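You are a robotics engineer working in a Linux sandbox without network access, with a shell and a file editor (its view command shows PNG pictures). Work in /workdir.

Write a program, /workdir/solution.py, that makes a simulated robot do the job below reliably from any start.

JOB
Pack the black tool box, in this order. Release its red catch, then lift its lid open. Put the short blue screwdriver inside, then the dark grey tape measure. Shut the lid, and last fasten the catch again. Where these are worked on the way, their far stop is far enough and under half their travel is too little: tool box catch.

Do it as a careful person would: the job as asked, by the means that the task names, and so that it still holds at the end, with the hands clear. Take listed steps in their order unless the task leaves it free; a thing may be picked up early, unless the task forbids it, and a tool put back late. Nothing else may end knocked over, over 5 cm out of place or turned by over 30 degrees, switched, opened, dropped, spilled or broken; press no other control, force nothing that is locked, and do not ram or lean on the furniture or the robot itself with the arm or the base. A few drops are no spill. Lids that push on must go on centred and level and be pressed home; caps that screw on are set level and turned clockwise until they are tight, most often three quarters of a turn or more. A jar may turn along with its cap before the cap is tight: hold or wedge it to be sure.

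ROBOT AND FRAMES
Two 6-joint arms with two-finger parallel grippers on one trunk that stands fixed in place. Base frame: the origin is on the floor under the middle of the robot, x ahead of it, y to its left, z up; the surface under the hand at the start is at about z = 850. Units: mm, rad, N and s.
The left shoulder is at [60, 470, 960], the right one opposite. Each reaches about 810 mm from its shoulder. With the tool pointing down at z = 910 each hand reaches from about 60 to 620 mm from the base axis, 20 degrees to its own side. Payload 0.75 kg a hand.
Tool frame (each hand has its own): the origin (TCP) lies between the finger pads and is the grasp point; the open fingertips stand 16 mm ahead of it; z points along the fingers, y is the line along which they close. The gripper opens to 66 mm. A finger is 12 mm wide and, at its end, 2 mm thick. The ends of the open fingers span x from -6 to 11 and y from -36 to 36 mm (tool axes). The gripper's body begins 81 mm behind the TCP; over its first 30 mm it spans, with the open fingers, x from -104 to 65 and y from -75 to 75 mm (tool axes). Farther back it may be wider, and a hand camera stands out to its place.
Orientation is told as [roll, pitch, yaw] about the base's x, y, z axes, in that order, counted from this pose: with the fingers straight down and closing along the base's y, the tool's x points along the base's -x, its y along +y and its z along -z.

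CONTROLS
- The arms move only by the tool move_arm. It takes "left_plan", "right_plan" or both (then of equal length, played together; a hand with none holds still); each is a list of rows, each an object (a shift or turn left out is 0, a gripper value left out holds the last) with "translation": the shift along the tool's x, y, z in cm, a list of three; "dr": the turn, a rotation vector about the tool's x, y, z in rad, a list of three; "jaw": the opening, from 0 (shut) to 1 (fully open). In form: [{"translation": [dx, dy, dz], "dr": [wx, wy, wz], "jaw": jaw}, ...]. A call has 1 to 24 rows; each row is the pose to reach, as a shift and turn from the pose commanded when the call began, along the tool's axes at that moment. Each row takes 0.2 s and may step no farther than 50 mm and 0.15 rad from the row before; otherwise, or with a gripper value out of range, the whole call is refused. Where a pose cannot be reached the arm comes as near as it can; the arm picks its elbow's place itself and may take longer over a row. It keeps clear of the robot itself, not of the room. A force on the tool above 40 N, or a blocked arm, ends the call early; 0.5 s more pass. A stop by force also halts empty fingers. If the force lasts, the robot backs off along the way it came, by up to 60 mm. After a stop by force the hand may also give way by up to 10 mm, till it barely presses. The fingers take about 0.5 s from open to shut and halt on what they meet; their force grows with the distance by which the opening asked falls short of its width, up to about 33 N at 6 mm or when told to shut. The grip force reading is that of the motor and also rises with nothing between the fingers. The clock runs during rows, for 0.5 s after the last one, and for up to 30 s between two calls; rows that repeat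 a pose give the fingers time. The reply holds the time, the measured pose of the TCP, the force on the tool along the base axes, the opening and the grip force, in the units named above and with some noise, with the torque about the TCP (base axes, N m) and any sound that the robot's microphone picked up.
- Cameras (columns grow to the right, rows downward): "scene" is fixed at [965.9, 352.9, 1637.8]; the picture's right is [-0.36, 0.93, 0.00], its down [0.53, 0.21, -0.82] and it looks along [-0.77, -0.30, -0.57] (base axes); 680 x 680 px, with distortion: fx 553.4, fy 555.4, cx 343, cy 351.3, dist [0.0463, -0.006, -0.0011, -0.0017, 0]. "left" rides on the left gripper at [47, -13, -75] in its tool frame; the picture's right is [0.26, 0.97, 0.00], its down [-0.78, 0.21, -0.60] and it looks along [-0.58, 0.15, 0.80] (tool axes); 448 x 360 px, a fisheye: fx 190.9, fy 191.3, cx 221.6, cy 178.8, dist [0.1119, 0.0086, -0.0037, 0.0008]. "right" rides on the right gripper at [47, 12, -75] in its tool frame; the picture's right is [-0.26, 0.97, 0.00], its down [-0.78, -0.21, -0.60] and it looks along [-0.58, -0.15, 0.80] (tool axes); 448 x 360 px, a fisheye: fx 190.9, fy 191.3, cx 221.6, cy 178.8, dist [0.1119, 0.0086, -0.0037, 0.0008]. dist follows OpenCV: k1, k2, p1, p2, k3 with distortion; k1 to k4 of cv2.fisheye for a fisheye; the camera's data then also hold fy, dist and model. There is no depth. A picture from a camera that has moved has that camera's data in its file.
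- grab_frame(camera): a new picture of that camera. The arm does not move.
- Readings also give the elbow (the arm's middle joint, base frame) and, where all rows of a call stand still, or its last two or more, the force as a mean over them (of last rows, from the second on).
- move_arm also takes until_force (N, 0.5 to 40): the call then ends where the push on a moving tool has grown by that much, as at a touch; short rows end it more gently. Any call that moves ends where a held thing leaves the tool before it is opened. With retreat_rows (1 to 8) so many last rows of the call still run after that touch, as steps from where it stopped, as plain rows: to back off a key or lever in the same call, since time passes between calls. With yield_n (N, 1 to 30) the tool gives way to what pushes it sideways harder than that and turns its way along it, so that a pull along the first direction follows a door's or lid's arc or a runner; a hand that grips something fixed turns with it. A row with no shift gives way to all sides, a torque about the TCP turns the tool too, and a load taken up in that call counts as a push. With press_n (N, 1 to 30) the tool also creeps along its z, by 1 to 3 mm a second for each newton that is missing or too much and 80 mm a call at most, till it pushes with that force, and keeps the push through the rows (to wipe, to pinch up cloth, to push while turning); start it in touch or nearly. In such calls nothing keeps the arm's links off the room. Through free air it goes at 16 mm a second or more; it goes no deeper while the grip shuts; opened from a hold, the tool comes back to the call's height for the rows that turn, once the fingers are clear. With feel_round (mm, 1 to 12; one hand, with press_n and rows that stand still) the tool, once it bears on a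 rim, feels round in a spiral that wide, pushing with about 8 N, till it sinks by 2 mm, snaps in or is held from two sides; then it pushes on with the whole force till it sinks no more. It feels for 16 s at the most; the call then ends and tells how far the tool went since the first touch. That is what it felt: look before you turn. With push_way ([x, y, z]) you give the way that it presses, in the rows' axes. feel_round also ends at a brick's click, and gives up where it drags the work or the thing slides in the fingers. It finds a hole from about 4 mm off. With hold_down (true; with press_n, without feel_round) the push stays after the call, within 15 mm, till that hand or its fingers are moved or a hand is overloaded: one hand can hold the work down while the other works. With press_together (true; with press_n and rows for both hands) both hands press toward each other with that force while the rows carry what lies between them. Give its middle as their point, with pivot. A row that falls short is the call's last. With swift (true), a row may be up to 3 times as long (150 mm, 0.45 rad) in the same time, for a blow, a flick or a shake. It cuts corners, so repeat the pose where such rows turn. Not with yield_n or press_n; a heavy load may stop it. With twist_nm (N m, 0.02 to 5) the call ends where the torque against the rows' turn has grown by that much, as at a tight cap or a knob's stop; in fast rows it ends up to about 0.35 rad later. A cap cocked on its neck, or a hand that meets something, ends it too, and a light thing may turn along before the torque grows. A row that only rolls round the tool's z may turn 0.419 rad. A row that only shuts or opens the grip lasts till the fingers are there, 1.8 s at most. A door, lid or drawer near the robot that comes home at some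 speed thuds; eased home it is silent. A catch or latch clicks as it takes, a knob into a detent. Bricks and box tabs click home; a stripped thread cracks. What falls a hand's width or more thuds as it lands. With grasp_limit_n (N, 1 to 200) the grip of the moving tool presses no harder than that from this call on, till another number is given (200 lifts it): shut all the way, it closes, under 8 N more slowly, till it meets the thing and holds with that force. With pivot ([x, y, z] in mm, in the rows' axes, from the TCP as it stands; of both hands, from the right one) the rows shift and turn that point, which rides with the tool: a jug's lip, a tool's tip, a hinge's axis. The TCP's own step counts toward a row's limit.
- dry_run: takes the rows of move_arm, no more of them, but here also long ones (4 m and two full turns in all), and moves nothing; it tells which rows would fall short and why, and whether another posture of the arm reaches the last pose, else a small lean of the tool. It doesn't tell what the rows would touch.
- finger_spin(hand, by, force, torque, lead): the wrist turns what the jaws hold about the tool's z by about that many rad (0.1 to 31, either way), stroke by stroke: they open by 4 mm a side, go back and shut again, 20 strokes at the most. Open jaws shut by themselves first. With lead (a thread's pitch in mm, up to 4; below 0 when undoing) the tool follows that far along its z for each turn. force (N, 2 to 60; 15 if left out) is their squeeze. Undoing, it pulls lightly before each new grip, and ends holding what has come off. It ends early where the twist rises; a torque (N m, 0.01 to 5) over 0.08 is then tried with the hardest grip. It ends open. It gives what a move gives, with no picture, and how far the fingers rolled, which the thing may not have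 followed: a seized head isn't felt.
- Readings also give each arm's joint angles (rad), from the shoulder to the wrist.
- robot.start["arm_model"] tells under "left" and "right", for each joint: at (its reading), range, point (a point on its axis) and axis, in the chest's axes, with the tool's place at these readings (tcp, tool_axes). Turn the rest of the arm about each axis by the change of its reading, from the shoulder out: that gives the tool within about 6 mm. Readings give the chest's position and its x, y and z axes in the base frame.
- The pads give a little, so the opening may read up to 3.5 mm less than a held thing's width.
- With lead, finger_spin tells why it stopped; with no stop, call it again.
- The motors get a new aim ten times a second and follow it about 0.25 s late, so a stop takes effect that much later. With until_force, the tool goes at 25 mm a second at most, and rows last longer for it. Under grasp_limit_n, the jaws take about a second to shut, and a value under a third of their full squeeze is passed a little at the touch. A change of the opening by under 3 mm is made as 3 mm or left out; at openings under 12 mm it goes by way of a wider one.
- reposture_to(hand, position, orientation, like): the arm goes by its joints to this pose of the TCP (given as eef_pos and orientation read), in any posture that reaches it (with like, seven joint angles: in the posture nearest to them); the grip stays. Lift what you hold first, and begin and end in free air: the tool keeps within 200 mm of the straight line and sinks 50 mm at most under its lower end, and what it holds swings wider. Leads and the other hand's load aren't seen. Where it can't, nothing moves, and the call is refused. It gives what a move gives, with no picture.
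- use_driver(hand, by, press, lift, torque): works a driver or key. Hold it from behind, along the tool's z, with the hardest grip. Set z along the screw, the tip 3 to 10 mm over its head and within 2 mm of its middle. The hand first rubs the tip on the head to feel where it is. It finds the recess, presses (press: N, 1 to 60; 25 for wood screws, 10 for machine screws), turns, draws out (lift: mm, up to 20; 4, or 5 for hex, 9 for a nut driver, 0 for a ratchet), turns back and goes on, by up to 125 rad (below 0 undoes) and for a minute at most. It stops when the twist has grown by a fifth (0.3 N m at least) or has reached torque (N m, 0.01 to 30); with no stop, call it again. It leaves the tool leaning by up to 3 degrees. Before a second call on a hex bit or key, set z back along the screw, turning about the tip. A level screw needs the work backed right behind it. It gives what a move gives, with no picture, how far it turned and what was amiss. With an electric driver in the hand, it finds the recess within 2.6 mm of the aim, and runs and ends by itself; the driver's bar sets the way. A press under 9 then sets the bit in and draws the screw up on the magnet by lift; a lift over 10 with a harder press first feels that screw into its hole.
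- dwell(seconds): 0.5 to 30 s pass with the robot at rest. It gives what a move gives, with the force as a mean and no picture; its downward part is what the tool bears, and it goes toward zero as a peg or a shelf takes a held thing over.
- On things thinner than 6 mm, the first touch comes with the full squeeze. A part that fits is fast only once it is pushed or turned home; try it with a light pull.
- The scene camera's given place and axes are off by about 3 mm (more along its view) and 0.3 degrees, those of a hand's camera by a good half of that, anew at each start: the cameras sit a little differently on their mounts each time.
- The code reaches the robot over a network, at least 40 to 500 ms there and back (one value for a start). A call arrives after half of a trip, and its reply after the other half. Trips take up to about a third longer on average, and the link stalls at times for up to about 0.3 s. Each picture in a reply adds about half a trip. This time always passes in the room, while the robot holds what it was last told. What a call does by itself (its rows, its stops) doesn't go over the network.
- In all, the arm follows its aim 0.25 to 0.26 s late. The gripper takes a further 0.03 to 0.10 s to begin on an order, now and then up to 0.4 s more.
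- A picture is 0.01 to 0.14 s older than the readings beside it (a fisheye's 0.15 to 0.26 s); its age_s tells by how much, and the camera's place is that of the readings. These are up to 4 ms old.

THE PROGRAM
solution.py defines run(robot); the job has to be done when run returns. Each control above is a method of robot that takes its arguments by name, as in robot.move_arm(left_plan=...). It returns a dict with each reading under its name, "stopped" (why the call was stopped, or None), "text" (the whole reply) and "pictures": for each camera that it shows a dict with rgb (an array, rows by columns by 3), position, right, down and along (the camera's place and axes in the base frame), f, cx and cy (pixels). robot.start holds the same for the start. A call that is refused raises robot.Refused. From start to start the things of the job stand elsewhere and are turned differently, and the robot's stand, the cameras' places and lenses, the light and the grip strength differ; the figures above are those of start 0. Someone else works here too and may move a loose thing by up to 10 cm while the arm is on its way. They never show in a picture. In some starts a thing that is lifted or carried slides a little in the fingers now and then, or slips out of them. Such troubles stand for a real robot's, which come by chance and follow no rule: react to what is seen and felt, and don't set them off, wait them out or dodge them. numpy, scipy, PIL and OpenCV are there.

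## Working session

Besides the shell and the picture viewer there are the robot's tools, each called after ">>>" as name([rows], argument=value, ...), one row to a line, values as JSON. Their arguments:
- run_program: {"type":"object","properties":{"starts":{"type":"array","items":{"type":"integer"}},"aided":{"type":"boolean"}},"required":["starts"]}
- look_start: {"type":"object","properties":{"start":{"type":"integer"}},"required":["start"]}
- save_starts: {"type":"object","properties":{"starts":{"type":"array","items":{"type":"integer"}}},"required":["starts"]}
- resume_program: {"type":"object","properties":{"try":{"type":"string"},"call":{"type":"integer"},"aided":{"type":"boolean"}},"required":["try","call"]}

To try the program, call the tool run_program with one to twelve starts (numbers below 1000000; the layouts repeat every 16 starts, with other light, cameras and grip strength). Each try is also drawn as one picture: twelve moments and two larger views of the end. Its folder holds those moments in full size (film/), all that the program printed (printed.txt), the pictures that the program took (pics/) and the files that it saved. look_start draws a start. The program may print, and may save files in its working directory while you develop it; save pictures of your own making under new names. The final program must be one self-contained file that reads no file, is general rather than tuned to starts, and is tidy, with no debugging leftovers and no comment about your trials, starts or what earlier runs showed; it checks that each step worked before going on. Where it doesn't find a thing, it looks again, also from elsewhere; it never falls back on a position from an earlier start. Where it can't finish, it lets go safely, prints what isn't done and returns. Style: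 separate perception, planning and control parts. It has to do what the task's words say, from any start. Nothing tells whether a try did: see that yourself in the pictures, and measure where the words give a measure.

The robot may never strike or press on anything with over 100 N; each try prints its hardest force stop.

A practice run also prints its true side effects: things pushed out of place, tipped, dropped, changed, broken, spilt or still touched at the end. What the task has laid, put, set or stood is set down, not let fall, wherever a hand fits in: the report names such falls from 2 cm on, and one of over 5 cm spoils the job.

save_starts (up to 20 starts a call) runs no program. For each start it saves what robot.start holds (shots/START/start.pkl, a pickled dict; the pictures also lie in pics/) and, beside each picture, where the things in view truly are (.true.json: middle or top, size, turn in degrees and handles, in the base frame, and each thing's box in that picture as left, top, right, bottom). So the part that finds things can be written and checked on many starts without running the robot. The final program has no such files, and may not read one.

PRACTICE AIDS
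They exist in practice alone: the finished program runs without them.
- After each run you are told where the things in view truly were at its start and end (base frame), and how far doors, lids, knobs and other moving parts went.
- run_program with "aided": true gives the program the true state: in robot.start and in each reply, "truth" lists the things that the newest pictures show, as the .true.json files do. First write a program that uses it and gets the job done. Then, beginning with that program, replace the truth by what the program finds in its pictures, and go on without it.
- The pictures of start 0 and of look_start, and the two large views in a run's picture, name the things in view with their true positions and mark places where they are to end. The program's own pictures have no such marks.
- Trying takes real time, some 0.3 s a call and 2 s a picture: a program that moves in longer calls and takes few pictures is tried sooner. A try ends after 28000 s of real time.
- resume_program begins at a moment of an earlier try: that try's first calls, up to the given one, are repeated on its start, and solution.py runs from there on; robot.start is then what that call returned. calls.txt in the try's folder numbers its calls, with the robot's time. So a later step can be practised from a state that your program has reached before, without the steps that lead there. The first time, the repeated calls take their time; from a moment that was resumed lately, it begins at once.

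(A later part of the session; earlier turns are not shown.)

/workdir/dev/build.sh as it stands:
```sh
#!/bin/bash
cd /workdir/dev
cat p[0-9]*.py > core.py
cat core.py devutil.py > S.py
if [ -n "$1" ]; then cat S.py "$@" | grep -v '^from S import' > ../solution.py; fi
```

```bash
cd /workdir/dev; ./build.sh dbg.py; cat dbg.py; cat tl.py; cat sw.py; cat ver.py
```

```text
from S import *
def wrap(cls,name,post=None):
    f=getattr(cls,name)
    def g(self,*a,**k):
        note(f'> {name}',*[x if isinstance(x,str) else (round(float(deg(x))) if isinstance(x,float) else getattr(x,'name','')) for x in a])
        r=f(self,*a,**k)
        if post: post(self,r,*a)
        return r
    setattr(cls,name,g)
def T(n): return thing(LOG.get('truth'),n)
for n in ('open','shut','_take_edge','_take_handle','_swing_edge','_lower_handle','_confirm','_slip_out'): wrap(LidWork,n)
wrap(LidWork,'_raise_handle',lambda s,r,*a: note('  lid est',deg(s.world.lid).round(1)))
wrap(CatchWork,'_push'); wrap(CatchWork,'_measure',lambda s,r,*a: note('  CATCH est',deg(s.world.catch).round(1),'true',T('tool box catch').get('now')))
for n in ('stow','_pick','_put','_find','_lower','_release','_drag'): wrap(Stowing,n)
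wrap(Stowing,'_choose_grip',lambda s,r,*a: note('  grip',r and (r[0],r[1].width,r[1].pick[:3,2:].T.round(2).tolist())))
wrap(Rig,'find_box')
_fit=World.fit
def fit(self,views,with_tab=True,tries=4000):
    f=_fit(self,views,with_tab,tries)
    if tries==4000:
        tb=truth_box(LOG['truth']) if T('tool box catch') and T('tool box lid') else None
        note('  FIT',f and np.round([f.share,f.score,f.surprise],2).tolist(),f and deg(f.state[4:6]).round(1).tolist(),'err',f and tb is not None and np.r_[f.state[:2]-tb[:2],deg((f.state[3]-tb[3]+np.pi)%(2*np.pi)-np.pi)].round(1).tolist())
    return f
World.fit=fit
_best=Search.best
def best(self):
    r=_best(self); x=T('stubby screwdriver' if self.item.name[0]=='s' else 'tape measure')
    note('  SEE',self.item.name[:4],x.get('handles',[x.get('centre')])[0],x.get('yaw'),x.get('tilt'),[(s.frame[:2,3].round().tolist(),round(deg(np.arctan2(s.frame[1,0],s.frame[0,0]))),int(s.shape.grips[0].width)) for s in [r] if s])
    return r
Search.best=best
_again=Search.again
def again(self,e):
    s=_again(self,e); note('  AGAIN','blind' if s is e else s and (s.frame[:2,3].round().tolist(),round(deg(np.arctan2(s.frame[1,0],s.frame[0,0])))))
    return s
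Search.again=again
run=guarded(run)
from S import *
import re
def timeline(d,thr=3.5):
    L=pickle.load(open(glob.glob(f'/workdir/runs/{d}/log.pkl')[0],'rb'))
    calls=iter(L['calls']); step=''; last=None; print('==',d)
    for l in open(f'/workdir/runs/{d}/notes.txt'):
        l=l.rstrip()
        if l.startswith('>'): step=l[2:]
        elif l.startswith('  view'): view=l.split()[1]
        elif l.startswith('  FIT'):
            m=re.match(r'  FIT \[([\d.]+), ([\d.]+), ([\d.]+)\]',l)
            if not m or float(m[1])<0.7 or float(m[3])>4: print('   ',step,'view',view,l)
        elif re.match(r'  c\d',l):
            r=next(calls)[2]; t=r.get('truth'); msg=''
            if t and thing(t,'tool box catch') and thing(t,'tool box lid'):
                b=truth_box(t)
                if last is not None:
                    dd=b-last; dd[3]=deg((dd[3]+np.pi)%(2*np.pi)-np.pi)
                    if np.hypot(dd[0],dd[1])+2*abs(dd[3])>thr: msg=f'BOX {dd[0]:.0f},{dd[1]:.0f},{dd[3]:.1f}'
                last=b
            if r['stopped']: msg+=' STOP'
            if 'OOR' in l: msg+=' OOR'
            if "['" in l: msg+=' '+l[l.index("['"):l.index("']")][-40:]
            w=l.split()
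            if msg: print('   ',step,w[0],w[2],w[3],msg,'lid',w[-1])
if __name__=='__main__':
    for d in sys.argv[1:]:
        for p in sorted(glob.glob('/workdir/runs/'+d)): timeline(p.split('/')[-1])
from S import *
import os
# in-hand pose of the things after the lift and over the box
for d in sorted(sum([glob.glob('/workdir/runs/'+p) for p in sys.argv[1:]],[])):
    L=pickle.load(open(d+'/log.pkl','rb')); calls=iter(L['calls']); name=None; out=[]; hist=[]
    for l in open(d+'/notes.txt'):
        if l.startswith('> stow'): name='stubby screwdriver' if 'screw' in l else 'tape measure'
        if l.startswith('  grip'): h='left' if 'left' in l else 'right'
        if l.startswith('  c'):
            r=next(calls)[2]; x=thing(r.get('truth'),name) if name else None
            if x and 'h' in dir():
                T=inverse(read_tool(r,h)); c=place(T,x['centre']); p=place(T,x.get('handles',[x['centre']])[0])
                hist.append((p,c,r[h+'_grip_force']))
        if l.startswith(('> _put','> _lower ')) and len(hist)>2:
            if l.startswith('> _put'): ref=hist[-2]; out.append(f"| {name[:2]} g{ref[2]:.0f} at{ref[0][[0,2]].round().astype(int).tolist()}")
            p,c,_=hist[-1]; a=lambda p,c: np.arctan2(*(c-p)[[2,0]])
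            out.append(f"d{np.linalg.norm(p-ref[0]):.0f}" + (f"/{abs((deg(a(p,c)-a(*ref[:2]))+180)%360-180):.0f}°" if name[0]=='s' else f"/c{np.linalg.norm(c-ref[1]):.0f}"))
    print(os.path.basename(d),*out)
import sys,glob,json,cv2,numpy as np,itertools,os
# per run: hand views after each set-down, and the last film frame
tiles=[]
for d in sorted(sum([glob.glob('/workdir/runs/'+p) for p in sys.argv[1:]],[])):
    ps=sorted(glob.glob(d+'/pics/*.png'))[3:]
    groups=[list(g) for k,g in itertools.groupby(ps,lambda p:p.split('_')[-1])]
    big=[g for g in groups if len(g)>=4 and int(os.path.basename(g[-1])[:3])>55]
    def over(g):
        # last picture that looks steeply down
        c=[p for p in g if json.load(open(p[:-3]+'json'))['along'][2]<-0.3]
        return c[-1] if c else g[-1]
    ims=[cv2.imread(over(g)) for g in big[:2]]
    while len(ims)<2: ims.append(np.zeros((360,448,3),np.uint8))
    ims=[cv2.resize((255*(i/255.)**.55).astype(np.uint8),(224,180),interpolation=cv2.INTER_AREA) for i in ims]
    f=cv2.imread(sorted(glob.glob(d+'/film/*'))[-1]); h,w=f.shape[:2]
    f=cv2.resize(f[int(.35*h):int(.9*h),int(.05*w):int(.95*w)],(294,180),interpolation=cv2.INTER_AREA)
    t=np.hstack(ims+[f]); cv2.putText(t,d.split('start')[-1],(2,14),0,.5,(0,255,255),1); tiles.append(t)
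while len(tiles)%2: tiles.append(0*tiles[0])
cv2.imwrite('/workdir/tmp/a.png',np.vstack([np.hstack(tiles[i:i+2]) for i in range(0,len(tiles),2)]))
```

>>> run_program(starts=[2028,2012,2016,2017,2018,2019], aided=true)

```text
start 2028: the program ran to its end; ended at 396 s after 172 calls; force stops 0; side effects: none; picture: runs/024_start2028/film.png
truly, at the start (base frame, mm): tool box catch middle [465.0, -96.0, 961.0], turned to 0.0 degrees (shut 0.0, open 70.0); tool box lid middle [354.0, -97.0, 996.0], turned to -0.0 degrees (shut 0.0, open 105.0); stubby screwdriver middle [313.0, 283.0, 866.0], turned -54.0 degrees; tool box middle [350.0, -97.0, 912.0], turned -175.0 degrees; tape measure middle [407.0, -347.0, 883.0], turned -162.0 degrees; press ram middle [720.0, 500.0, 1074.0], slid to -0.0 (shut 0.0, open 42.0); grease tin middle [580.0, -125.0, 869.0], turned -90.0 degrees; press lever middle [741.0, 441.0, 1227.0], turned to -0.0 degrees (shut 0.0, open 95.0)
truly, at the end (base frame, mm): tool box catch middle [463.0, -92.0, 961.0], turned to 0.0 degrees (shut 0.0, open 70.0); tool box lid middle [352.0, -94.0, 996.0], turned to -0.0 degrees (shut 0.0, open 105.0); tool box middle [348.0, -94.0, 912.0], turned -174.0 degrees; tape measure middle [391.0, -177.0, 886.0], turned -116.0 degrees; press ram middle [720.0, 500.0, 1074.0], slid to -0.0 (shut 0.0, open 42.0); press lever middle [741.0, 441.0, 1227.0], turned to -0.0 degrees (shut 0.0, open 95.0)
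truly, parts that move: tool box catch turns from 0 (shut) to 70 (open) degrees: 0 at the start, 0 to 70 on the way, 0 at the end; tool box lid turns from 0 (shut) to 105 (open) degrees: -0 at the start, -0 to 105 on the way, -0 at the end; press ram slides from 0 (shut) to 42 (open) mm: -0 at the start, -0 to -0 on the way, -0 at the end; press lever turns from 0 (shut) to 95 (open) degrees: -0 at the start, -0 to -0 on the way, -0 at the end; bronze bush of cover one slides from 0 (shut) to 14 (open) mm: 0 at the start, 0 to 0 on the way, 0 at the end; bronze bush of cover two slides from 0 (shut) to 14 (open) mm: 0 at the start, 0 to 0 on the way, 0 at the end; right bench drawer slides from 0 (shut) to 380 (open) mm: 0 at the start, 0 to 0 on the way, 0 at the end; heater switch turns from 0 (shut) to 90 (open) degrees: 0 at the start, 0 to 0 on the way, 0 at the end
While trying to release the catch: the catch doesn't reach its stop.
While trying to release the catch: the catch isn't to be seen.
The tool box is packed and fastened.

start 2012: the program ran to its end; ended at 377 s after 155 calls; force stops 0; side effects: none; picture: runs/024_start2012/film.png
truly, at the start (base frame, mm): tool box catch middle [465.0, -96.0, 961.0], turned to 0.0 degrees (shut 0.0, open 70.0); tool box lid middle [354.0, -97.0, 996.0], turned to -0.0 degrees (shut 0.0, open 105.0); stubby screwdriver middle [313.0, 283.0, 866.0], turned -54.0 degrees; tool box middle [350.0, -97.0, 912.0], turned -175.0 degrees; tape measure middle [407.0, -347.0, 883.0], turned -162.0 degrees; press ram middle [720.0, 500.0, 1074.0], slid to -0.0 (shut 0.0, open 42.0); press lever middle [741.0, 441.0, 1227.0], turned to -0.0 degrees (shut 0.0, open 95.0)
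truly, at the end (base frame, mm): tool box catch middle [463.0, -91.0, 961.0], turned to 0.0 degrees (shut 0.0, open 70.0); tool box lid middle [352.0, -93.0, 996.0], turned to -0.0 degrees (shut 0.0, open 105.0); tool box middle [348.0, -94.0, 912.0], turned -174.0 degrees
truly, parts that move: tool box catch turns from 0 (shut) to 70 (open) degrees: 0 at the start, 0 to 70 on the way, 0 at the end; tool box lid turns from 0 (shut) to 105 (open) degrees: -0 at the start, -0 to 105 on the way, -0 at the end; press ram slides from 0 (shut) to 42 (open) mm: -0 at the start, -0 to -0 on the way, -0 at the end; press lever turns from 0 (shut) to 95 (open) degrees: -0 at the start, -0 to -0 on the way, -0 at the end; bronze bush of cover one slides from 0 (shut) to 14 (open) mm: 0 at the start, 0 to 0 on the way, 0 at the end; right bench drawer slides from 0 (shut) to 380 (open) mm: 0 at the start, 0 to 0 on the way, 0 at the end; heater switch turns from 0 (shut) to 90 (open) degrees: 0 at the start, 0 to 0 on the way, 0 at the end; bronze bush of cover two slides from 0 (shut) to 14 (open) mm: 0 at the start, 0 to 0 on the way, 0 at the end
While trying to release the catch: the box doesn't look as expected.
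While trying to fasten the catch: the box doesn't look as expected.
The tool box is packed and fastened.

start 2016: the program ran to its end; ended at 367 s after 153 calls; force stops 0; side effects: none; picture: runs/024_start2016/film.png
truly, at the start (base frame, mm): tool box catch middle [455.0, -68.0, 961.0], turned to 0.0 degrees (shut 0.0, open 70.0); tool box lid middle [346.0, -89.0, 996.0], turned to -0.0 degrees (shut 0.0, open 105.0); stubby screwdriver middle [274.0, 339.0, 866.0], turned 138.0 degrees; tool box middle [342.0, -90.0, 912.0], turned -165.0 degrees; tape measure middle [317.0, -409.0, 883.0], turned -82.0 degrees; press ram middle [720.0, 500.0, 1074.0], slid to -0.0 (shut 0.0, open 42.0); grease tin middle [580.0, -116.0, 869.0], turned -90.0 degrees; press lever middle [741.0, 440.0, 1227.0], turned to -0.0 degrees (shut 0.0, open 95.0)
truly, at the end (base frame, mm): tool box catch middle [454.0, -69.0, 961.0], turned to 0.0 degrees (shut 0.0, open 70.0); tool box lid middle [345.0, -89.0, 996.0], turned to -0.0 degrees (shut 0.0, open 105.0); tool box middle [341.0, -90.0, 912.0], turned -165.0 degrees
truly, parts that move: tool box catch turns from 0 (shut) to 70 (open) degrees: 0 at the start, 0 to 70 on the way, 0 at the end; tool box lid turns from 0 (shut) to 105 (open) degrees: -0 at the start, -0 to 105 on the way, -0 at the end; press ram slides from 0 (shut) to 42 (open) mm: -0 at the start, -0 to -0 on the way, -0 at the end; press lever turns from 0 (shut) to 95 (open) degrees: -0 at the start, -0 to -0 on the way, -0 at the end; bronze bush of cover one slides from 0 (shut) to 14 (open) mm: 0 at the start, 0 to 0 on the way, 0 at the end; right bench drawer slides from 0 (shut) to 380 (open) mm: 0 at the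 start, 0 to 0 on the way, 0 at the end; parts scale tare button slides from 0 (shut) to 2 (open) mm: -0 at the start, -0 to -0 on the way, -0 at the end; heater switch turns from 0 (shut) to 90 (open) degrees: 0 at the start, 0 to 0 on the way, 0 at the end
While trying to release the catch: the box doesn't look as expected.
The tool box is packed and fastened.

start 2017: the program ran to its end; ended at 287 s after 116 calls; force stops 0; side effects: none; picture: runs/024_start2017/film.png
truly, at the start (base frame, mm): tool box catch middle [221.0, -52.0, 961.0], turned to 0.0 degrees (shut 0.0, open 70.0); tool box lid middle [332.0, -52.0, 996.0], turned to -0.0 degrees (shut 0.0, open 105.0); stubby screwdriver middle [260.0, 259.0, 866.0], turned -157.0 degrees; tool box middle [336.0, -52.0, 912.0], turned 4.0 degrees; tape measure middle [320.0, -331.0, 883.0], turned 33.0 degrees; press ram middle [720.0, 500.0, 1074.0], slid to -0.0 (shut 0.0, open 42.0); press lever middle [741.0, 440.0, 1227.0], turned to -0.0 degrees (shut 0.0, open 95.0); grease tin middle [580.0, -114.0, 869.0], turned -90.0 degrees
truly, at the end (base frame, mm): tool box catch middle [220.0, -56.0, 961.0], turned to 0.0 degrees (shut 0.0, open 70.0); tool box lid middle [331.0, -56.0, 996.0], turned to -0.0 degrees (shut 0.0, open 105.0); tool box middle [336.0, -55.0, 912.0], turned 5.0 degrees; press ram middle [720.0, 500.0, 1074.0], slid to -0.0 (shut 0.0, open 42.0); press lever middle [741.0, 440.0, 1227.0], turned to -0.0 degrees (shut 0.0, open 95.0)
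truly, parts that move: tool box catch turns from 0 (shut) to 70 (open) degrees: 0 at the start, 0 to 70 on the way, 0 at the end; tool box lid turns from 0 (shut) to 105 (open) degrees: -0 at the start, -0 to 105 on the way, -0 at the end; press ram slides from 0 (shut) to 42 (open) mm: -0 at the start, -0 to -0 on the way, -0 at the end; press lever turns from 0 (shut) to 95 (open) degrees: -0 at the start, -0 to -0 on the way, -0 at the end; bronze bush of cover one slides from 0 (shut) to 14 (open) mm: 0 at the start, 0 to 0 on the way, 0 at the end; right bench drawer slides from 0 (shut) to 380 (open) mm: 0 at the start, 0 to 0 on the way, 0 at the end; left bench drawer slides from 0 (shut) to 380 (open) mm: 0 at the start, 0 to 0 on the way, 0 at the end; parts scale tare button slides from 0 (shut) to 2 (open) mm: -0 at the start, -0 to -0 on the way, -0 at the end
The tool box is packed and fastened.

start 2018: the program ran to its end; ended at 338 s after 116 calls; force stops 0; side effects: none; picture: runs/024_start2018/film.png
truly, at the start (base frame, mm): tool box catch middle [314.0, -25.0, 961.0], turned to 0.0 degrees (shut 0.0, open 70.0); tool box lid middle [422.0, -52.0, 996.0], turned to -0.0 degrees (shut 0.0, open 105.0); stubby screwdriver middle [461.0, 382.0, 866.0], turned -55.0 degrees; tool box middle [426.0, -53.0, 912.0], turned -9.0 degrees; tape measure middle [328.0, -389.0, 883.0], turned 99.0 degrees
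truly, at the end (base frame, mm): tool box catch middle [318.0, -25.0, 961.0], turned to 0.0 degrees (shut 0.0, open 70.0); tool box lid middle [425.0, -51.0, 996.0], turned to -0.0 degrees (shut 0.0, open 105.0); tool box middle [429.0, -52.0, 912.0], turned -9.0 degrees
truly, parts that move: tool box catch turns from 0 (shut) to 70 (open) degrees: 0 at the start, 0 to 70 on the way, 0 at the end; tool box lid turns from 0 (shut) to 105 (open) degrees: -0 at the start, -0 to 105 on the way, -0 at the end; right bench drawer slides from 0 (shut) to 380 (open) mm: 0 at the start, 0 to 0 on the way, 0 at the end; bronze bush of cover one slides from 0 (shut) to 14 (open) mm: 0 at the start, 0 to 0 on the way, 0 at the end; bronze bush of cover two slides from 0 (shut) to 14 (open) mm: 0 at the start, 0 to 0 on the way, 0 at the end; left bench drawer slides from 0 (shut) to 380 (open) mm: 0 at the start, 0 to 0 on the way, 0 at the end; press ram slides from 0 (shut) to 42 (open) mm: -0 at the start, -0 to -0 on the way, -0 at the end; press lever turns from 0 (shut) to 95 (open) degrees: -0 at the start, -0 to -0 on the way, -0 at the end
The tool box is packed and fastened.

start 2019: the program ran to its end; ended at 278 s after 117 calls; force stops 0; side effects: none; picture: runs/024_start2019/film.png
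truly, at the start (base frame, mm): tool box catch middle [258.0, 22.0, 961.0], turned to 0.0 degrees (shut 0.0, open 70.0); tool box lid middle [368.0, 6.0, 996.0], turned to -0.0 degrees (shut 0.0, open 105.0); stubby screwdriver middle [368.0, 417.0, 866.0], turned 153.0 degrees; tool box middle [372.0, 6.0, 912.0], turned -4.0 degrees; tape measure middle [406.0, -397.0, 883.0], turned 77.0 degrees
truly, at the end (base frame, mm): tool box catch middle [257.0, 12.0, 961.0], turned to 0.0 degrees (shut 0.0, open 70.0); tool box lid middle [367.0, -1.0, 996.0], turned to -0.0 degrees (shut 0.0, open 105.0); tool box middle [371.0, -2.0, 912.0], turned -2.0 degrees
truly, parts that move: tool box catch turns from 0 (shut) to 70 (open) degrees: 0 at the start, 0 to 70 on the way, 0 at the end; tool box lid turns from 0 (shut) to 105 (open) degrees: -0 at the start, -0 to 105 on the way, -0 at the end; bronze bush of cover one slides from 0 (shut) to 14 (open) mm: 0 at the start, 0 to 0 on the way, 0 at the end; left bench drawer slides from 0 (shut) to 380 (open) mm: 0 at the start, 0 to 0 on the way, 0 at the end; press ram slides from 0 (shut) to 42 (open) mm: -0 at the start, -0 to -0 on the way, -0 at the end; press lever turns from 0 (shut) to 95 (open) degrees: -0 at the start, -0 to -0 on the way, -0 at the end; right bench drawer slides from 0 (shut) to 380 (open) mm: 0 at the start, 0 to 0 on the way, 0 at the end; heater switch turns from 0 (shut) to 90 (open) degrees: 0 at the start, 0 to 0 on the way, 0 at the end
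The tool box is packed and fastened.
```

```bash
cd /workdir/dev; python tl.py '024*'; python sw.py '024*'; cat ds.py
```

```text
== 024_start2012
    _push 70 view 9   FIT [0.97, 98.1, 6.7] [0.0, -3.1] err [6.9, 4.9, 0.1]
    _push 70 view 9   FIT [0.96, 104.98, 6.31] [0.0, -3.4] err [9.2, 2.7, 0.6]
    _push view 38   FIT [0.63, 67.16, 1.76] [-0.0, 72.0] err [5.0, 4.1, -0.1]
    _push c130 r rows2 BOX -1,5,0.9 lid -0.0
    _measure right view 39   FIT [0.95, 63.71, 6.56] [-0.0, 72.3] err [10.2, 0.2, 0.5]
    _measure right view 39   FIT [0.97, 65.19, 6.11] [-0.0, 72.2] err [9.7, 11.4, 0.3]
== 024_start2016
    _push 70 view 9   FIT [0.81, 68.78, 4.31] [-0.0, 5.6] err [1.4, -3.2, -0.2]
    _push 70 view 9   FIT [0.88, 80.96, 6.0] [-0.0, -2.1] err [0.3, -6.3, -0.4]
== 024_start2017
    _push view 27   FIT [0.9, 82.95, 4.03] [0.0, 70.5] err [-0.7, -0.6, 1.0]
== 024_start2018
== 024_start2019
    _push c110 l rows15 BOX 1,-5,0.9 lid -0.0
== 024_start2028
    _push 70 view 9   FIT [0.96, 103.03, 4.53] [-0.0, -3.1] err [3.2, 5.8, 0.2]
    _push 70 view 9   FIT [0.96, 108.38, 4.84] [-0.0, -3.7] err [5.6, 3.9, 0.3]
    find_box view 19   FIT [0.95, 41.16, 4.19] [-0.0, 70.9] err [4.9, 5.8, 0.7]
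    find_box view 20   FIT [0.95, 73.05, 4.21] [-0.0, 71.4] err [2.0, 5.9, 1.8]
    _push view 50   FIT [0.66, 66.98, 1.89] [-0.0, 73.5] err [4.6, 5.0, 0.2]
    _push c167 r rows2 BOX -1,4,0.3 lid -0.0
024_start2012 | st g33 at[-6, 2] d3/3° d5/0° | ta g33 at[0, 9] d4/c4 d5/c5
024_start2016 | st g24 at[-1, 1] d8/0° d8/3° | ta g24 at[3, 18] d1/c1 d3/c3
024_start2017 | st g27 at[3, 1] d2/0° d5/2° | ta g28 at[1, 20] d3/c3 d4/c4
024_start2018 | st g22 at[4, 0] d0/0° d5/1° | ta g21 at[-2, 9] d1/c1 d1/c1
024_start2019 | st g21 at[0, 1] d2/1° d4/0° | ta g21 at[4, 13] d4/c4 d8/c8
024_start2028 | st g33 at[-5, 2] d2/2° d4/0° | ta g33 at[0, 12] d3/c3 d6/c6
from S import *
# compact story of the stowing in a run
d=sys.argv[1]; L=pickle.load(open(f'/workdir/runs/{d}/log.pkl','rb')); calls=iter(L['calls']); item=None; r=None; on=False; n=0
lo,hi=(int(sys.argv[2]),int(sys.argv[3])) if len(sys.argv)>2 else (0,9999)
def where():
    t=r['truth']; x=thing(t,item)
    if not x: return '?'
    try: b=truth_box(t); LOG['b']=b
    except Exception: b=LOG['b']
    B=pose(turn(Z,b[3]),b[:3]); p=place(inverse(B),x.get('handles',[x['centre']])[0])
    return f"{p.round().astype(int).tolist()} yaw{(x['yaw']-deg(b[3])+180)%360-180:.0f} tilt{x['tilt']} box{b[:2].round().astype(int).tolist()}"
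for l in open(f'/workdir/runs/{d}/notes.txt'):
    l=l.rstrip()
    if l.startswith('  c'):
        r=next(calls)[2]; n=int(l.split()[0][1:])
        if on and r['stopped'] and lo<=n<=hi: print('    STOP',n,r['stopped'][:75])
    if l.startswith('> stow'): item='stubby screwdriver' if 'screw' in l else 'tape measure'; on=True
    if not on or not lo<=n<=hi: continue
    if l.startswith('> FORCED'): print(n,'DROP')
    elif l.startswith('  grip'): print(n,' ',l.strip()[:75],where())
    elif l.startswith(('> _drag','> RESULT','> _release')): print(n,' ',l[2:24],where(),'gap',r['left_finger_gap'],r['right_finger_gap'])
```

View /workdir/runs/024_start2028/film.png

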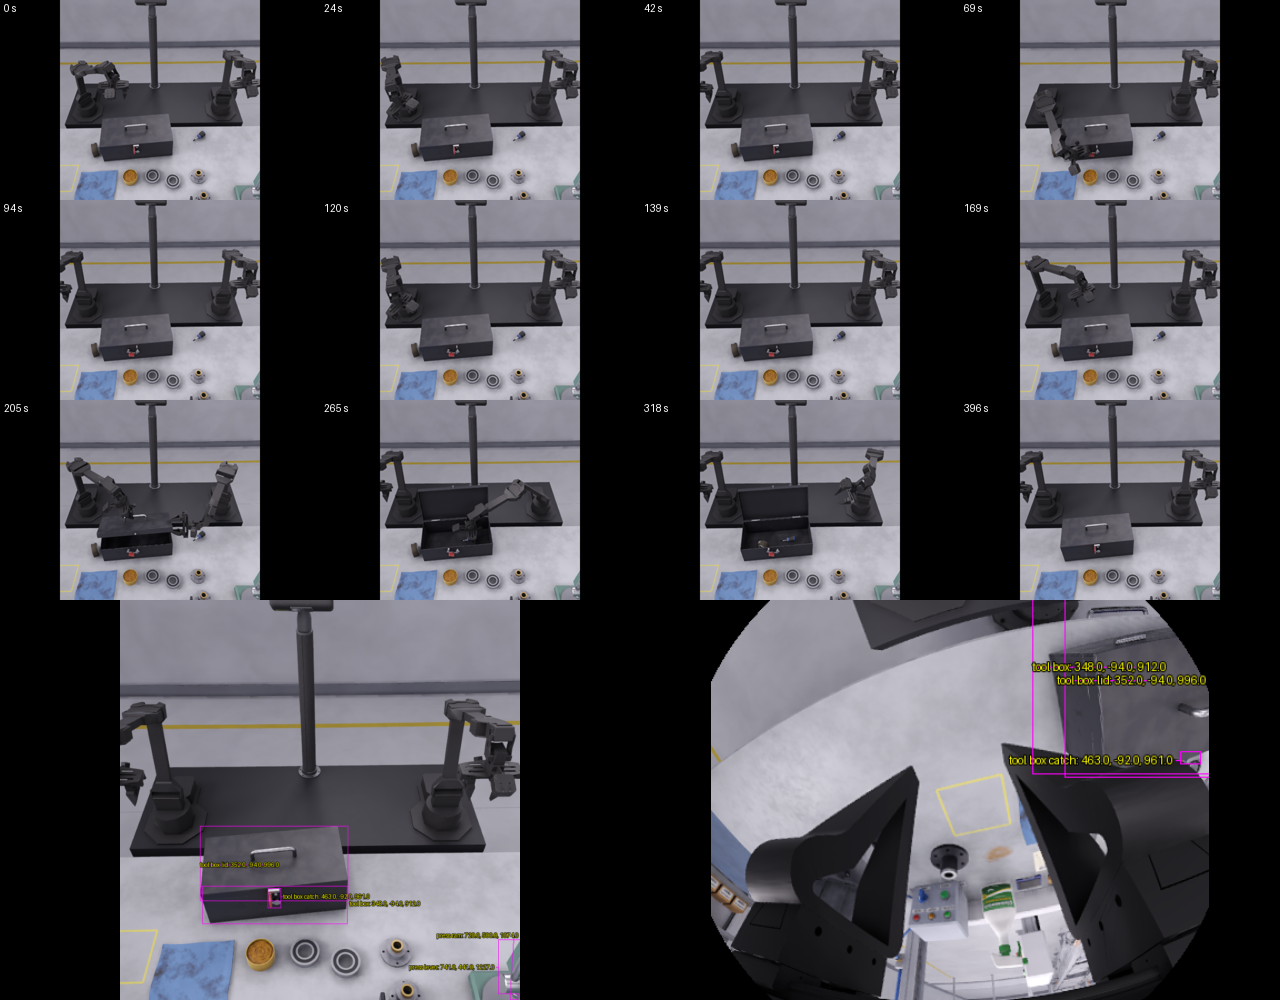

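```bash
cd /workdir/dev; cat p2b_world.py
```

```text
# ======================================================================================
# Perception: where the box is, and where the hands truly are
# ======================================================================================

BODY, LID, CATCH = range(3)
Marks = namedtuple("Marks", "point along outward part")


def block_edges(block, eye, part, outline_only=False):
    """Points on the edges of a block that face the eye; outward is set on its outline."""
    marks, axes = [], block.frame[:3, :3].T
    for a in range(3):
        b, c = (a + 1) % 3, (a + 2) % 3
        for first, second in [(s * axes[b], t * axes[c]) for s in (1, -1) for t in (1, -1)]:
            middle = block.frame[:3, 3] + first * block.half[b] + second * block.half[c]
            facing = [(eye - middle) @ normal > 0 for normal in (first, second)]
            if not any(facing) or (outline_only and all(facing)):
                continue
            steps = np.arange(-block.half[a] + 2, block.half[a] - 1, 2.0)
            outward = 0 * first if all(facing) else first + second
            marks += [(middle + axes[a] * s, axes[a], outward, part) for s in steps]
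    return marks


def rod_edges(start, end, radius, eye, part):
    along = unit(np.subtract(end, start))
    side = unit(np.cross(along, eye - start))
    return [(start + along * s + side * radius * k, along, 0 * side, part)
            for k in (1, -1) for s in np.arange(0, np.linalg.norm(np.subtract(end, start)), 2.0)]


def part_frames(lid, catch):
    return np.stack([np.eye(4), lid_turn(lid), catch_turn(catch)])


def box_marks(eye, lid, catch, with_tab=True):
    """The box's edges that can be seen from the eye, each in the frame of its own part."""
    frames = part_frames(lid, catch)
    lid_eye, catch_eye = (place(inverse(frames[part]), eye) for part in (LID, CATCH))
    if lid < rad(2):
        solids = [box_block(0, BOX_TOP)]
        marks = block_edges(solids[0], eye, BODY)
    else:
        solids = [box_block(0, BOX_RIM), box_block(BOX_RIM, BOX_TOP, frames[LID])]
        marks = block_edges(solids[0], eye, BODY) + block_edges(box_block(BOX_RIM, BOX_TOP), lid_eye, LID)
    end, bend = HANDLE_HALF_LENGTH, 14
    marks += rod_edges(np.array([0, bend - end, HANDLE_Z]), [0, end - bend, HANDLE_Z], HANDLE_RADIUS, lid_eye, LID)
    for y in (end, -end):
        marks += rod_edges(np.array([0, y, BOX_TOP + 3]), [0, y, HANDLE_Z - bend], HANDLE_RADIUS, lid_eye, LID)
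    if with_tab:
        marks += block_edges(Block(TAB_LOW, TAB_HIGH), catch_eye, CATCH, outline_only=True)
    marks = Marks(*map(np.array, zip(*marks)))
    points = carried(frames, marks.part, marks.point)
    return pick(marks, ~np.any([solid.hides(eye, points) for solid in solids], 0))


def pick(marks, which):
    return Marks(*(field[which] for field in marks))


def carried(frames, part, points):
    return np.einsum("nij,nj->ni", frames[part, :3, :3], points) + frames[part, :3, 3]


def edge_candidates(view, pixels, normal, darker_inside, red, reach, count=8):
    """For each mark, the strongest picture edges across it: their offsets and weights."""
    offsets = np.arange(-reach, reach + 0.25, 0.5)
    probe = pixels[:, None] + offsets[:, None] * normal[:, None]
    gx, gy = (sample(g, probe) for g in view.slopes("grey"))
    if red.any():
        gx[red], gy[red] = (-sample(g, probe[red]) for g in view.slopes("red"))
    signed = gx * normal[:, :1] + gy * normal[:, 1:]
    across, along = np.abs(signed), np.abs(gx * normal[:, 1:] - gy * normal[:, :1])
    before, after = np.roll(across, 1, 1), np.roll(across, -1, 1)
    peak = (across > before) & (across >= after) & (across > 0.012)
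    peak[:, [0, -1]] = False
    weight = peak * across / (across + 0.03) * np.clip(1 - (2 * along / (across + 1e-6)) ** 2, 0, 1)
    weight *= np.where(darker_inside[:, None] & (signed < 0), np.where(red, 0, 0.6)[:, None], 1)
    exact = offsets + 0.25 * (after - before) / np.maximum(2 * across - after - before, 1e-9)
    best = np.argsort(-weight, 1)[:, :count]
    return np.take_along_axis(exact, best, 1), np.take_along_axis(weight, best, 1)


def best_alignment(slope, offset, weight, worth, prior, reach, tries, spread):
    """The step, in units of the prior's deviation, that lays most marks on picture edges.

    slope gives each mark's motion in pixels per unit step. Many random steps are scored,
    and the best are refined under a tolerance that narrows.
    """
    grid, rows = np.arange(-reach, reach + 0.25, 0.5), np.arange(len(slope))
    rng, size = np.random.default_rng(0), slope.shape[1]
    steps = np.vstack([np.zeros((1, size)), rng.normal(size=(tries, size)) * spread])

    def cells(steps):
        return np.clip(np.round((steps @ slope.T + reach) * 2).astype(int), 0, len(grid) - 1)

    for tolerance, keep in ((5, 200), (3, 100), (2, 40), (1.2, 10), (1, 1)) if tries else ((1.2, 1),):
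        tolerance = min(tolerance, reach / 4 + 0.3)
        pull = weight[:, :, None] * np.exp(-0.5 * ((offset[:, :, None] - grid) / tolerance) ** 2)
        target, pull = np.take_along_axis(offset, pull.argmax(1), 1), pull.max(1)
        pull[:, [0, -1]] = 0
        score = pull[rows, cells(steps)] @ worth - 0.5 * ((steps + prior) ** 2).sum(1)
        steps = steps[np.argsort(-score)[:keep]]
        for _ in range(4):
            at = cells(steps)
            w = pull[rows, at] * worth / tolerance ** 2
            information = (slope.T * w[:, None, :]) @ slope + np.eye(size)
            steps = np.linalg.solve(information, ((w * target[rows, at]) @ slope - prior)[..., None])[..., 0]
    return steps[0], information[0], pull[rows, cells(steps)][0]


Fit = namedtuple("Fit", "state spread share score surprise")


class World:
    """A Kalman estimate of the box's pose, its lid and catch angles, the offsets between each
    arm's joint readings and its true joint angles, and the error of each camera's mount."""

    BOX, LID_ANGLE, CATCH_ANGLE = slice(0, 4), 4, 5
    OFFSETS = {"left": slice(6, 12), "right": slice(12, 18)}
    MOUNTS = {"left": slice(18, 24), "right": slice(24, 30), "scene": slice(30, 36)}

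    def __init__(self, kinematics):
        self.kinematics = kinematics
        self.state, self.spread = np.zeros(36), np.zeros((36, 36))
        self.assume(self.BOX, [0, 0, BENCH_Z, 0], [1, 1, 1, 1])
        self.assume(self.LID_ANGLE, 0, 1e-4)
        self.assume(self.CATCH_ANGLE, 0, rad(1))
        self.assume(self.MOUNTS["scene"], 0, [4, 4, 6] + [rad(0.35)] * 3)
        for hand in HANDS:
            self.assume(self.MOUNTS[hand], 0, [1, 1, 1.5] + [rad(0.2)] * 3)
            self.spread[self.OFFSETS[hand], self.OFFSETS[hand]] = self._offset_prior(kinematics[hand])

    @staticmethod
    def _offset_prior(kinematics):
        """Joint offsets may turn the hand by degrees, but shift a hanging tool only a little."""
        q = rad([0, 0, 90, 0, 90, 0])
        slope = (kinematics.tool(q + 1e-4 * np.eye(6))[:, :3, 3] - kinematics.tool(q)[:3, 3]).T / 1e-4
        return inverse(np.diag(rad([2, 1.5, 1.5, 5, 3, 3]) ** -2.0) + slope.T @ slope / 8.0 ** 2)

    def assume(self, where, value, deviation):
        """Sets part of the state afresh."""
        index = np.atleast_1d(np.arange(len(self.state))[where])
        self.state[index] = value
        self.spread[index, :] = self.spread[:, index] = 0
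        self.spread[index, index] = np.square(deviation)

    def loosen(self, where, deviation):
        index = np.atleast_1d(np.arange(len(self.state))[where])
        self.spread[index, index] += np.square(deviation)

    def box(self, state=None):
        x, y, z, yaw = (self.state if state is None else state)[self.BOX]
        return pose(turn(Z, yaw), [x, y, z])

    @property
    def lid(self):
        return self.state[self.LID_ANGLE]

    @property
    def catch(self):
        return self.state[self.CATCH_ANGLE]

    def offsets(self, hand):
        return self.state[self.OFFSETS[hand]]

    def camera(self, view, state=None):
        """The true pose of a view's camera."""
        state = self.state if state is None else state
        error = state[self.MOUNTS[view.name]]
        frame = view.frame
        if view.name in HANDS:
            frame = self.kinematics[view.name].tool(view.q + state[self.OFFSETS[view.name]]) @ view.mount
        return frame @ pose(Rotation.from_rotvec(error[3:]).as_matrix(), error[:3])

    def _parts(self, state):
        return self.box(state) @ part_frames(state[self.LID_ANGLE], state[self.CATCH_ANGLE])

    def _pixels(self, view, state, part, points):
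        return view.project(carried(inverse(self.camera(view, state)) @ self._parts(state), part, points))

    def _measure(self, view, state, reach, with_tab):
        """The marks in one view, evenly spaced in the picture, and the edges found across them."""
        eye = place(inverse(self.box(state)), self.camera(view, state)[:3, 3])
        marks = box_marks(eye, state[self.LID_ANGLE], state[self.CATCH_ANGLE], with_tab)
        pixels, ahead, outside = (self._pixels(view, state, marks.part, marks.point + step)
                                  for step in (0, marks.along, marks.outward))
        stride = 2 * np.linalg.norm(ahead - pixels, axis=1)
        keep = np.diff(np.floor(np.cumsum(stride) / 4), prepend=0) > 0
        near = cv2.dilate(view.usable, np.ones((reach, reach), np.uint8)) if reach > 20 else view.usable
        keep &= sample(near, pixels) > 0.99
        points = carried(self._parts(state), marks.part, marks.point)
        for screen in view.screens:
            keep &= ~screen.hides(view.frame[:3, 3], points)
        marks, pixels = pick(marks, keep), pixels[keep]
        normal = unit((ahead[keep] - pixels)[:, ::-1] * [1, -1])
        side = ((outside[keep] - pixels) * normal).sum(1)
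        normal[side < 0] *= -1
        return marks, pixels, normal, edge_candidates(view, pixels, normal, side != 0, marks.part == CATCH, reach)

    def fit(self, views, with_tab=True, tries=4000):
        """Aligns the box's model with the edges in the views; None if too little of it shows."""
        used = np.zeros(len(self.state), bool)
        used[:6] = True
        for view in views:
            used[self.MOUNTS[view.name]] = True
            if view.name in HANDS:
                used[self.OFFSETS[view.name]] = True
        root = np.linalg.cholesky(self.spread[np.ix_(used, used)])
        basis = np.linalg.solve(root, self.spread[used]).T
        total = np.zeros(used.sum())
        for reach, count, spread in ((44, tries, 1.0), (12, tries // 4, 0.25), (5, 0, 0), (4, 0, 0)):
            state, found = self.state + basis @ total, []
            for view in views:
                marks, pixels, normal, (offset, weight) = self._measure(view, state, reach, with_tab)
                slope = [((self._pixels(view, state + 0.01 * b, marks.part, marks.point) - pixels) * normal).sum(1)
                         for b in basis.T]
                found.append((100 * np.transpose(slope), offset, weight, np.where(marks.part == CATCH, 1.5, 0.5)))
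            slope, offset, weight, worth = map(np.concatenate, zip(*found))
            if len(slope) < 30:
                return None
            step, information, hit = best_alignment(slope, offset, weight, worth, total, reach, count, spread)
            total = total + step
        spread = self.spread - basis @ (np.eye(len(total)) - inverse(information)) @ basis.T
        return Fit(self.state + basis @ total, spread, np.mean(hit > 0.15), hit @ worth, np.linalg.norm(total))

    def accept(self, fit):
        self.state, self.spread = fit.state.copy(), fit.spread.copy()

    def agreement(self, view, state, tolerance=3.0, with_tab=False):
        """How many of the model's marks lie near a picture edge, and how many are in view."""
        offset, weight = self._measure(view, state, int(2 * tolerance + 1), with_tab)[3]
        return (weight * np.exp(-0.5 * (offset / tolerance) ** 2)).max(1, initial=0).sum(), len(weight)

    def on_level(self, view, pixels, z):
        """Where the sight lines of pixels meet the level plane at height z."""
        camera = self.camera(view)
        rays = view.rays(pixels) @ camera[:3, :3].T
        return camera[:3, 3] + rays * (z - camera[2, 3]) / np.minimum(rays[..., 2:], -1e-6)

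    def find_box(self, view):
        """Searches a view for the box: where it was last seen, and with every red spot tried as the
        catch's tab and the box turned every way about it."""
        labels, count = ndimage.label((ndimage.gaussian_filter(view.channel("red"), 0.7) > 0.5) & (view.usable > 0))
        tab = place(catch_turn(self.catch), (TAB_LOW + TAB_HIGH) / 2)
        guesses = [(np.inf, self.state[self.BOX].copy())]
        for label in range(1, count + 1):
            pixels = np.argwhere(labels == label)[:, ::-1]
            spot = self.on_level(view, pixels.mean(0), BENCH_Z + tab[2])
            area = len(pixels) * (np.linalg.norm(spot - view.frame[:3, 3]) / view.lens["f"]) ** 2
            r, g, b = view.rgb[labels == label].mean(0)
            if not (40 < area < 1500 and 0 < spot[0] < 750 and abs(spot[1]) < 450 and g - b < 0.4 * (r - g)):
                continue
            for yaw in rad(np.arange(-180, 180, 3.0)):
                state = self.state.copy()
                state[self.BOX] = [*(spot - turn(Z, yaw) @ tab)[:2], BENCH_Z, yaw]
                guesses.append((self.agreement(view, state, 4.0)[0], state[self.BOX]))
        before, fits = Fit(self.state.copy(), self.spread.copy(), 0, 0, 0), []
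        for _, guess in sorted(guesses, key=lambda g: -g[0])[:6]:
            self.assume(self.BOX, guess, [10, 10, 1, rad(3)])
            fits.append(self.fit([view], tries=1000))
            self.accept(before)
        return max(filter(None, fits), key=lambda fit: fit.score, default=None)
```

```bash
cd /workdir/dev; grep -v '^  c[0-9]' ../runs/024_start2028/notes.txt | head -90; cat devutil.py
```

```text
> find_box 
  view 0 scene
  view 1 left
  FIT [0.87, 44.45, 1.88] [-0.0, 0.7] err [-0.4, 7.0, -0.3]
  view 2 left
  FIT [0.98, 104.22, 1.44] [-0.0, 0.7] err [-1.5, 4.9, -0.1]
  view 3 left
  FIT [0.78, 46.1, 1.43] [-0.0, 0.8] err [-1.7, 5.4, -0.1]
  view 4 right
  FIT [0.96, 50.74, 1.51] [-0.0, 0.6] err [-1.6, 4.4, -0.1]
  view 5 right
  FIT [0.95, 79.26, 1.5] [-0.0, 0.7] err [-0.1, 4.9, -0.0]
  view 6 right
  FIT [0.92, 100.57, 0.79] [-0.0, 0.7] err [-0.1, 5.0, -0.0]
> _measure
  view 7 right
  FIT [0.9, 42.27, 0.98] [-0.0, 0.7] err [0.2, 5.4, -0.0]
  view 8 scene
  CATCH est 3.0 true 0.0
> _push 70
  view 9 right
  FIT [0.96, 103.03, 4.53] [-0.0, -3.1] err [3.2, 5.8, 0.2]
  FIT [0.96, 108.38, 4.84] [-0.0, -3.7] err [5.6, 3.9, 0.3]
> _measure right
  view 10 right
  FIT [0.9, 48.1, 2.08] [-0.0, -3.9] err [6.1, 4.6, 0.5]
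  CATCH est 60.0 true 70.0
> _push 70
  view 11 right
  FIT [0.81, 56.36, 1.59] [-0.0, 60.3] err [6.2, 2.9, 0.5]
> _measure right
  view 12 right
  FIT [0.86, 46.39, 0.98] [-0.0, 60.1] err [6.5, 2.9, 0.6]
  CATCH est 56.0 true 70.0
> _push 70
  view 13 right
  FIT [0.82, 54.96, 1.56] [-0.0, 55.8] err [6.6, 1.2, 0.7]
> _measure right
  view 14 right
  FIT [0.85, 46.4, 1.12] [-0.0, 55.9] err [6.5, 0.8, 0.9]
  CATCH est 58.0 true 70.0
> find_box 
  view 15 scene
  view 16 left
  FIT [0.87, 44.33, 0.8] [-0.0, 71.4] err [2.8, 6.4, 0.4]
  view 17 left
  FIT [0.98, 114.99, 0.8] [-0.0, 71.3] err [2.8, 6.3, 0.4]
  view 18 left
  FIT [0.8, 42.74, 1.16] [-0.0, 71.3] err [2.8, 6.4, 0.4]
  view 19 right
  FIT [0.95, 41.16, 4.19] [-0.0, 70.9] err [4.9, 5.8, 0.7]
  FIT [0.97, 44.75, 1.83] [-0.0, 71.3] err [6.1, 5.2, 2.2]
  view 20 right
  FIT [0.95, 73.05, 4.21] [-0.0, 71.4] err [2.0, 5.9, 1.8]
  FIT [0.94, 72.63, 3.47] [-0.0, 71.3] err [1.4, 12.0, 2.3]
  view 21 right
  FIT [0.91, 88.53, 2.77] [-0.0, 71.3] err [1.0, 12.6, 1.4]
> _measure
  view 22 right
  FIT [0.91, 39.27, 0.81] [-0.0, 71.3] err [1.1, 12.6, 1.2]
  view 23 scene
> find_box 
  view 24 scene
  view 25 left
  FIT [0.89, 44.37, 0.63] [-0.0, 71.7] err [3.3, 6.3, 0.4]
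  view 26 left
  FIT [0.97, 120.77, 0.6] [-0.0, 71.7] err [3.3, 6.3, 0.5]
  view 27 left
  FIT [0.82, 42.87, 1.02] [-0.0, 71.7] err [3.3, 6.3, 0.4]
  view 28 right
  FIT [0.96, 43.9, 1.92] [-0.0, 71.7] err [3.5, 6.4, 0.5]
  view 29 right
  FIT [0.94, 76.91, 0.71] [-0.0, 71.7] err [3.4, 6.4, 0.5]
  view 30 right
  FIT [0.92, 103.56, 0.82] [-0.0, 71.7] err [3.1, 6.4, 0.4]
> _measure
  view 31 right
  FIT [0.92, 44.62, 0.73] [-0.0, 71.7] err [3.1, 6.6, 0.4]
  view 32 scene
  CATCH est 70.0 true 70.0
> open
> _take_handle right 25
  view 33 right
  FIT [0.8, 42.23, 1.9] [-0.0, 70.0] err [2.3, 6.4, 0.4]
> _raise_handle right 
  lid est 21.3
> _take_edge left 105
  view 34 left
  FIT [0.94, 68.6, 2.08] [23.5, 70.0] err [2.1, 6.1, -0.3]
> _swing_edge left 
import pickle, time, glob, json, sys
np.set_printoptions(suppress=True,linewidth=200)
deg=np.degrees
def truth_box(truth):
    t={x['name']:x for x in truth}
    c=np.array(t['tool box catch']['pivot']);l=np.array(t['tool box lid']['pivot'])
    u=c-l;u[2]=0;u/=np.linalg.norm(u);o=(c+l)/2+2*u
    return np.array([o[0],o[1],850,np.arctan2(u[1],u[0])])
def thing(truth,n):
    for x in truth or []:
        if x['name']==n: return x
    return {}
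def read_tool(r,h): return pose(Rotation.from_euler('xyz',r[h+'_orientation']).as_matrix()@np.diag([-1.,1,-1]), r[h+'_eef_pos'])
def gam(v,s=1):
    im=(255*(v.rgb/255.)**0.7).astype(np.uint8)
    return im if s==1 else cv2.resize(im,None,fx=s,fy=s,interpolation=cv2.INTER_CUBIC)
def drawfit(w,v,state=None,s=1):
    state=w.state if state is None else state
    im=gam(v,s); m,p,n,(o,wt)=w._measure(v,state,4,True)
    hit=(wt*np.exp(-.5*o**2)).max(1) if len(p) else []
    for a,h in zip(p,hit): cv2.circle(im,tuple(np.round((a+.5)*s-.5).astype(int)),1,(0,255,0) if h>.15 else (255,0,0),-1)
    return im
def sheet(ims,n,name='/workdir/tmp/a.png'):
    H=max(i.shape[0] for i in ims);W=max(i.shape[1] for i in ims)
    ims=[np.pad(i,((0,H-i.shape[0]),(0,W-i.shape[1]),(0,0))) for i in ims]
    while len(ims)%n: ims.append(np.zeros_like(ims[0]))
    cv2.imwrite(name,np.vstack([np.hstack(ims[i:i+n]) for i in range(0,len(ims),n)])[...,::-1])

LOG={'views':[],'calls':[]}
def note(*a):
    with open('notes.txt','a') as f: print(*a,file=f)
def tnow(reply,name):
    return thing(reply.get('truth'),name).get('now')
def instrument():
    call0=Link.call
    def call(self,name,**kw):
        r=call0(self,name,**kw)
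        h='left' if 'left_plan' in kw else 'right'
        LOG['calls'].append((name,kw,{k:v for k,v in r.items() if k!='pictures'}))
        self.n=getattr(self,'n',0)+1
        snd=[l for l in r['text'].split('\n') if 'sound' in l.lower() or 'heard' in l.lower() or 'microph' in l.lower()]
        note(f"  c{self.n} {name} {h[0]} rows{len(kw.get(h+'_plan',[]))} t{r['clock']:.0f} pos{np.round(r[h+'_eef_pos']).tolist()} F{np.round(r[h+'_ft_force']).tolist()} gap{r[h+'_finger_gap']} g{r[h+'_grip_force']} stop={r['stopped']}",'OOR' if 'out of reach' in r['text'] else '',snd or '',tnow(r,'tool box catch'),tnow(r,'tool box lid'))
        return r
    Link.call=call
    pic0=Link.picture
    def picture(self,c):
        self.n=getattr(self,'n',0)+1
        r=self.robot.grab_frame(camera=c); self.truth=r.get('truth')
        LOG['truth']=self.truth
        return r['pictures'][c]
    Link.picture=picture
    init0=View.__init__
    def init(self,name,picture,screens=(),tool=None,q=None,gap=None,load=()):
        init0(self,name,picture,screens,tool,q,gap,load)
        w=LOG.get('world')
        LOG['views'].append(dict(args=(name,picture,tool,q,gap,load),screens=[(b.frame,b.half) for b in screens],truth=LOG.get('truth'),state=None if w is None else w.state.copy(),spread=None if w is None else w.spread.copy()))
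        note(f"  view {len(LOG['views'])-1} {name}")
    View.__init__=init
    winit=World.__init__
    def wi(self,k):
        winit(self,k); LOG['world']=self
    World.__init__=wi
    fit0=World.accept
def save_log(robot):
    pickle.dump(dict(views=LOG['views'],calls=LOG['calls'],start={k:v for k,v in robot.start.items()}),open('log.pkl','wb'))
def load_log(d):
    L=pickle.load(open(glob.glob(f'/workdir/runs/{d}*/log.pkl')[0],'rb')); st=L['start']
    K={h:Kinematics(h,st) for h in HANDS}
    def get(i):
        e=L['views'][i]; w=World(K); w.state,w.spread=e['state'].copy(),e['spread'].copy()
        a=e['args']; return View(a[0],a[1],[Block(-h,h,f) for f,h in e.get('screens',[])],*a[2:]),w,e['truth']
    return L,get
def guarded(fn):
    def run(robot):
        instrument()
        try: fn(robot)
        except Exception:
            import traceback; traceback.print_exc(limit=-4,file=sys.stdout)
        save_log(robot)
    return run
class Fake:
    def __init__(s,st): s.start=st
def rig_at(d,c,view):
    """A rig as it was after call number c, with the estimate of a view."""
    L,get=load_log(d); p=glob.glob(f'/workdir/runs/{d}*/notes.txt')[0]
    ls=[int(l.split()[0][1:]) for l in open(p) if l.startswith('  c')]
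    st=dict(L['start']); st.update(L['calls'][ls.index(c)][2]); rig=Rig(Fake(st))
    e=L['views'][view]; rig.world.state,rig.world.spread=e['state'].copy(),e['spread'].copy(); rig.box_found=True
    return rig
def ground_frame(x,y,yaw): return pose(turn(Z,yaw),[x,y,BENCH_Z])
```

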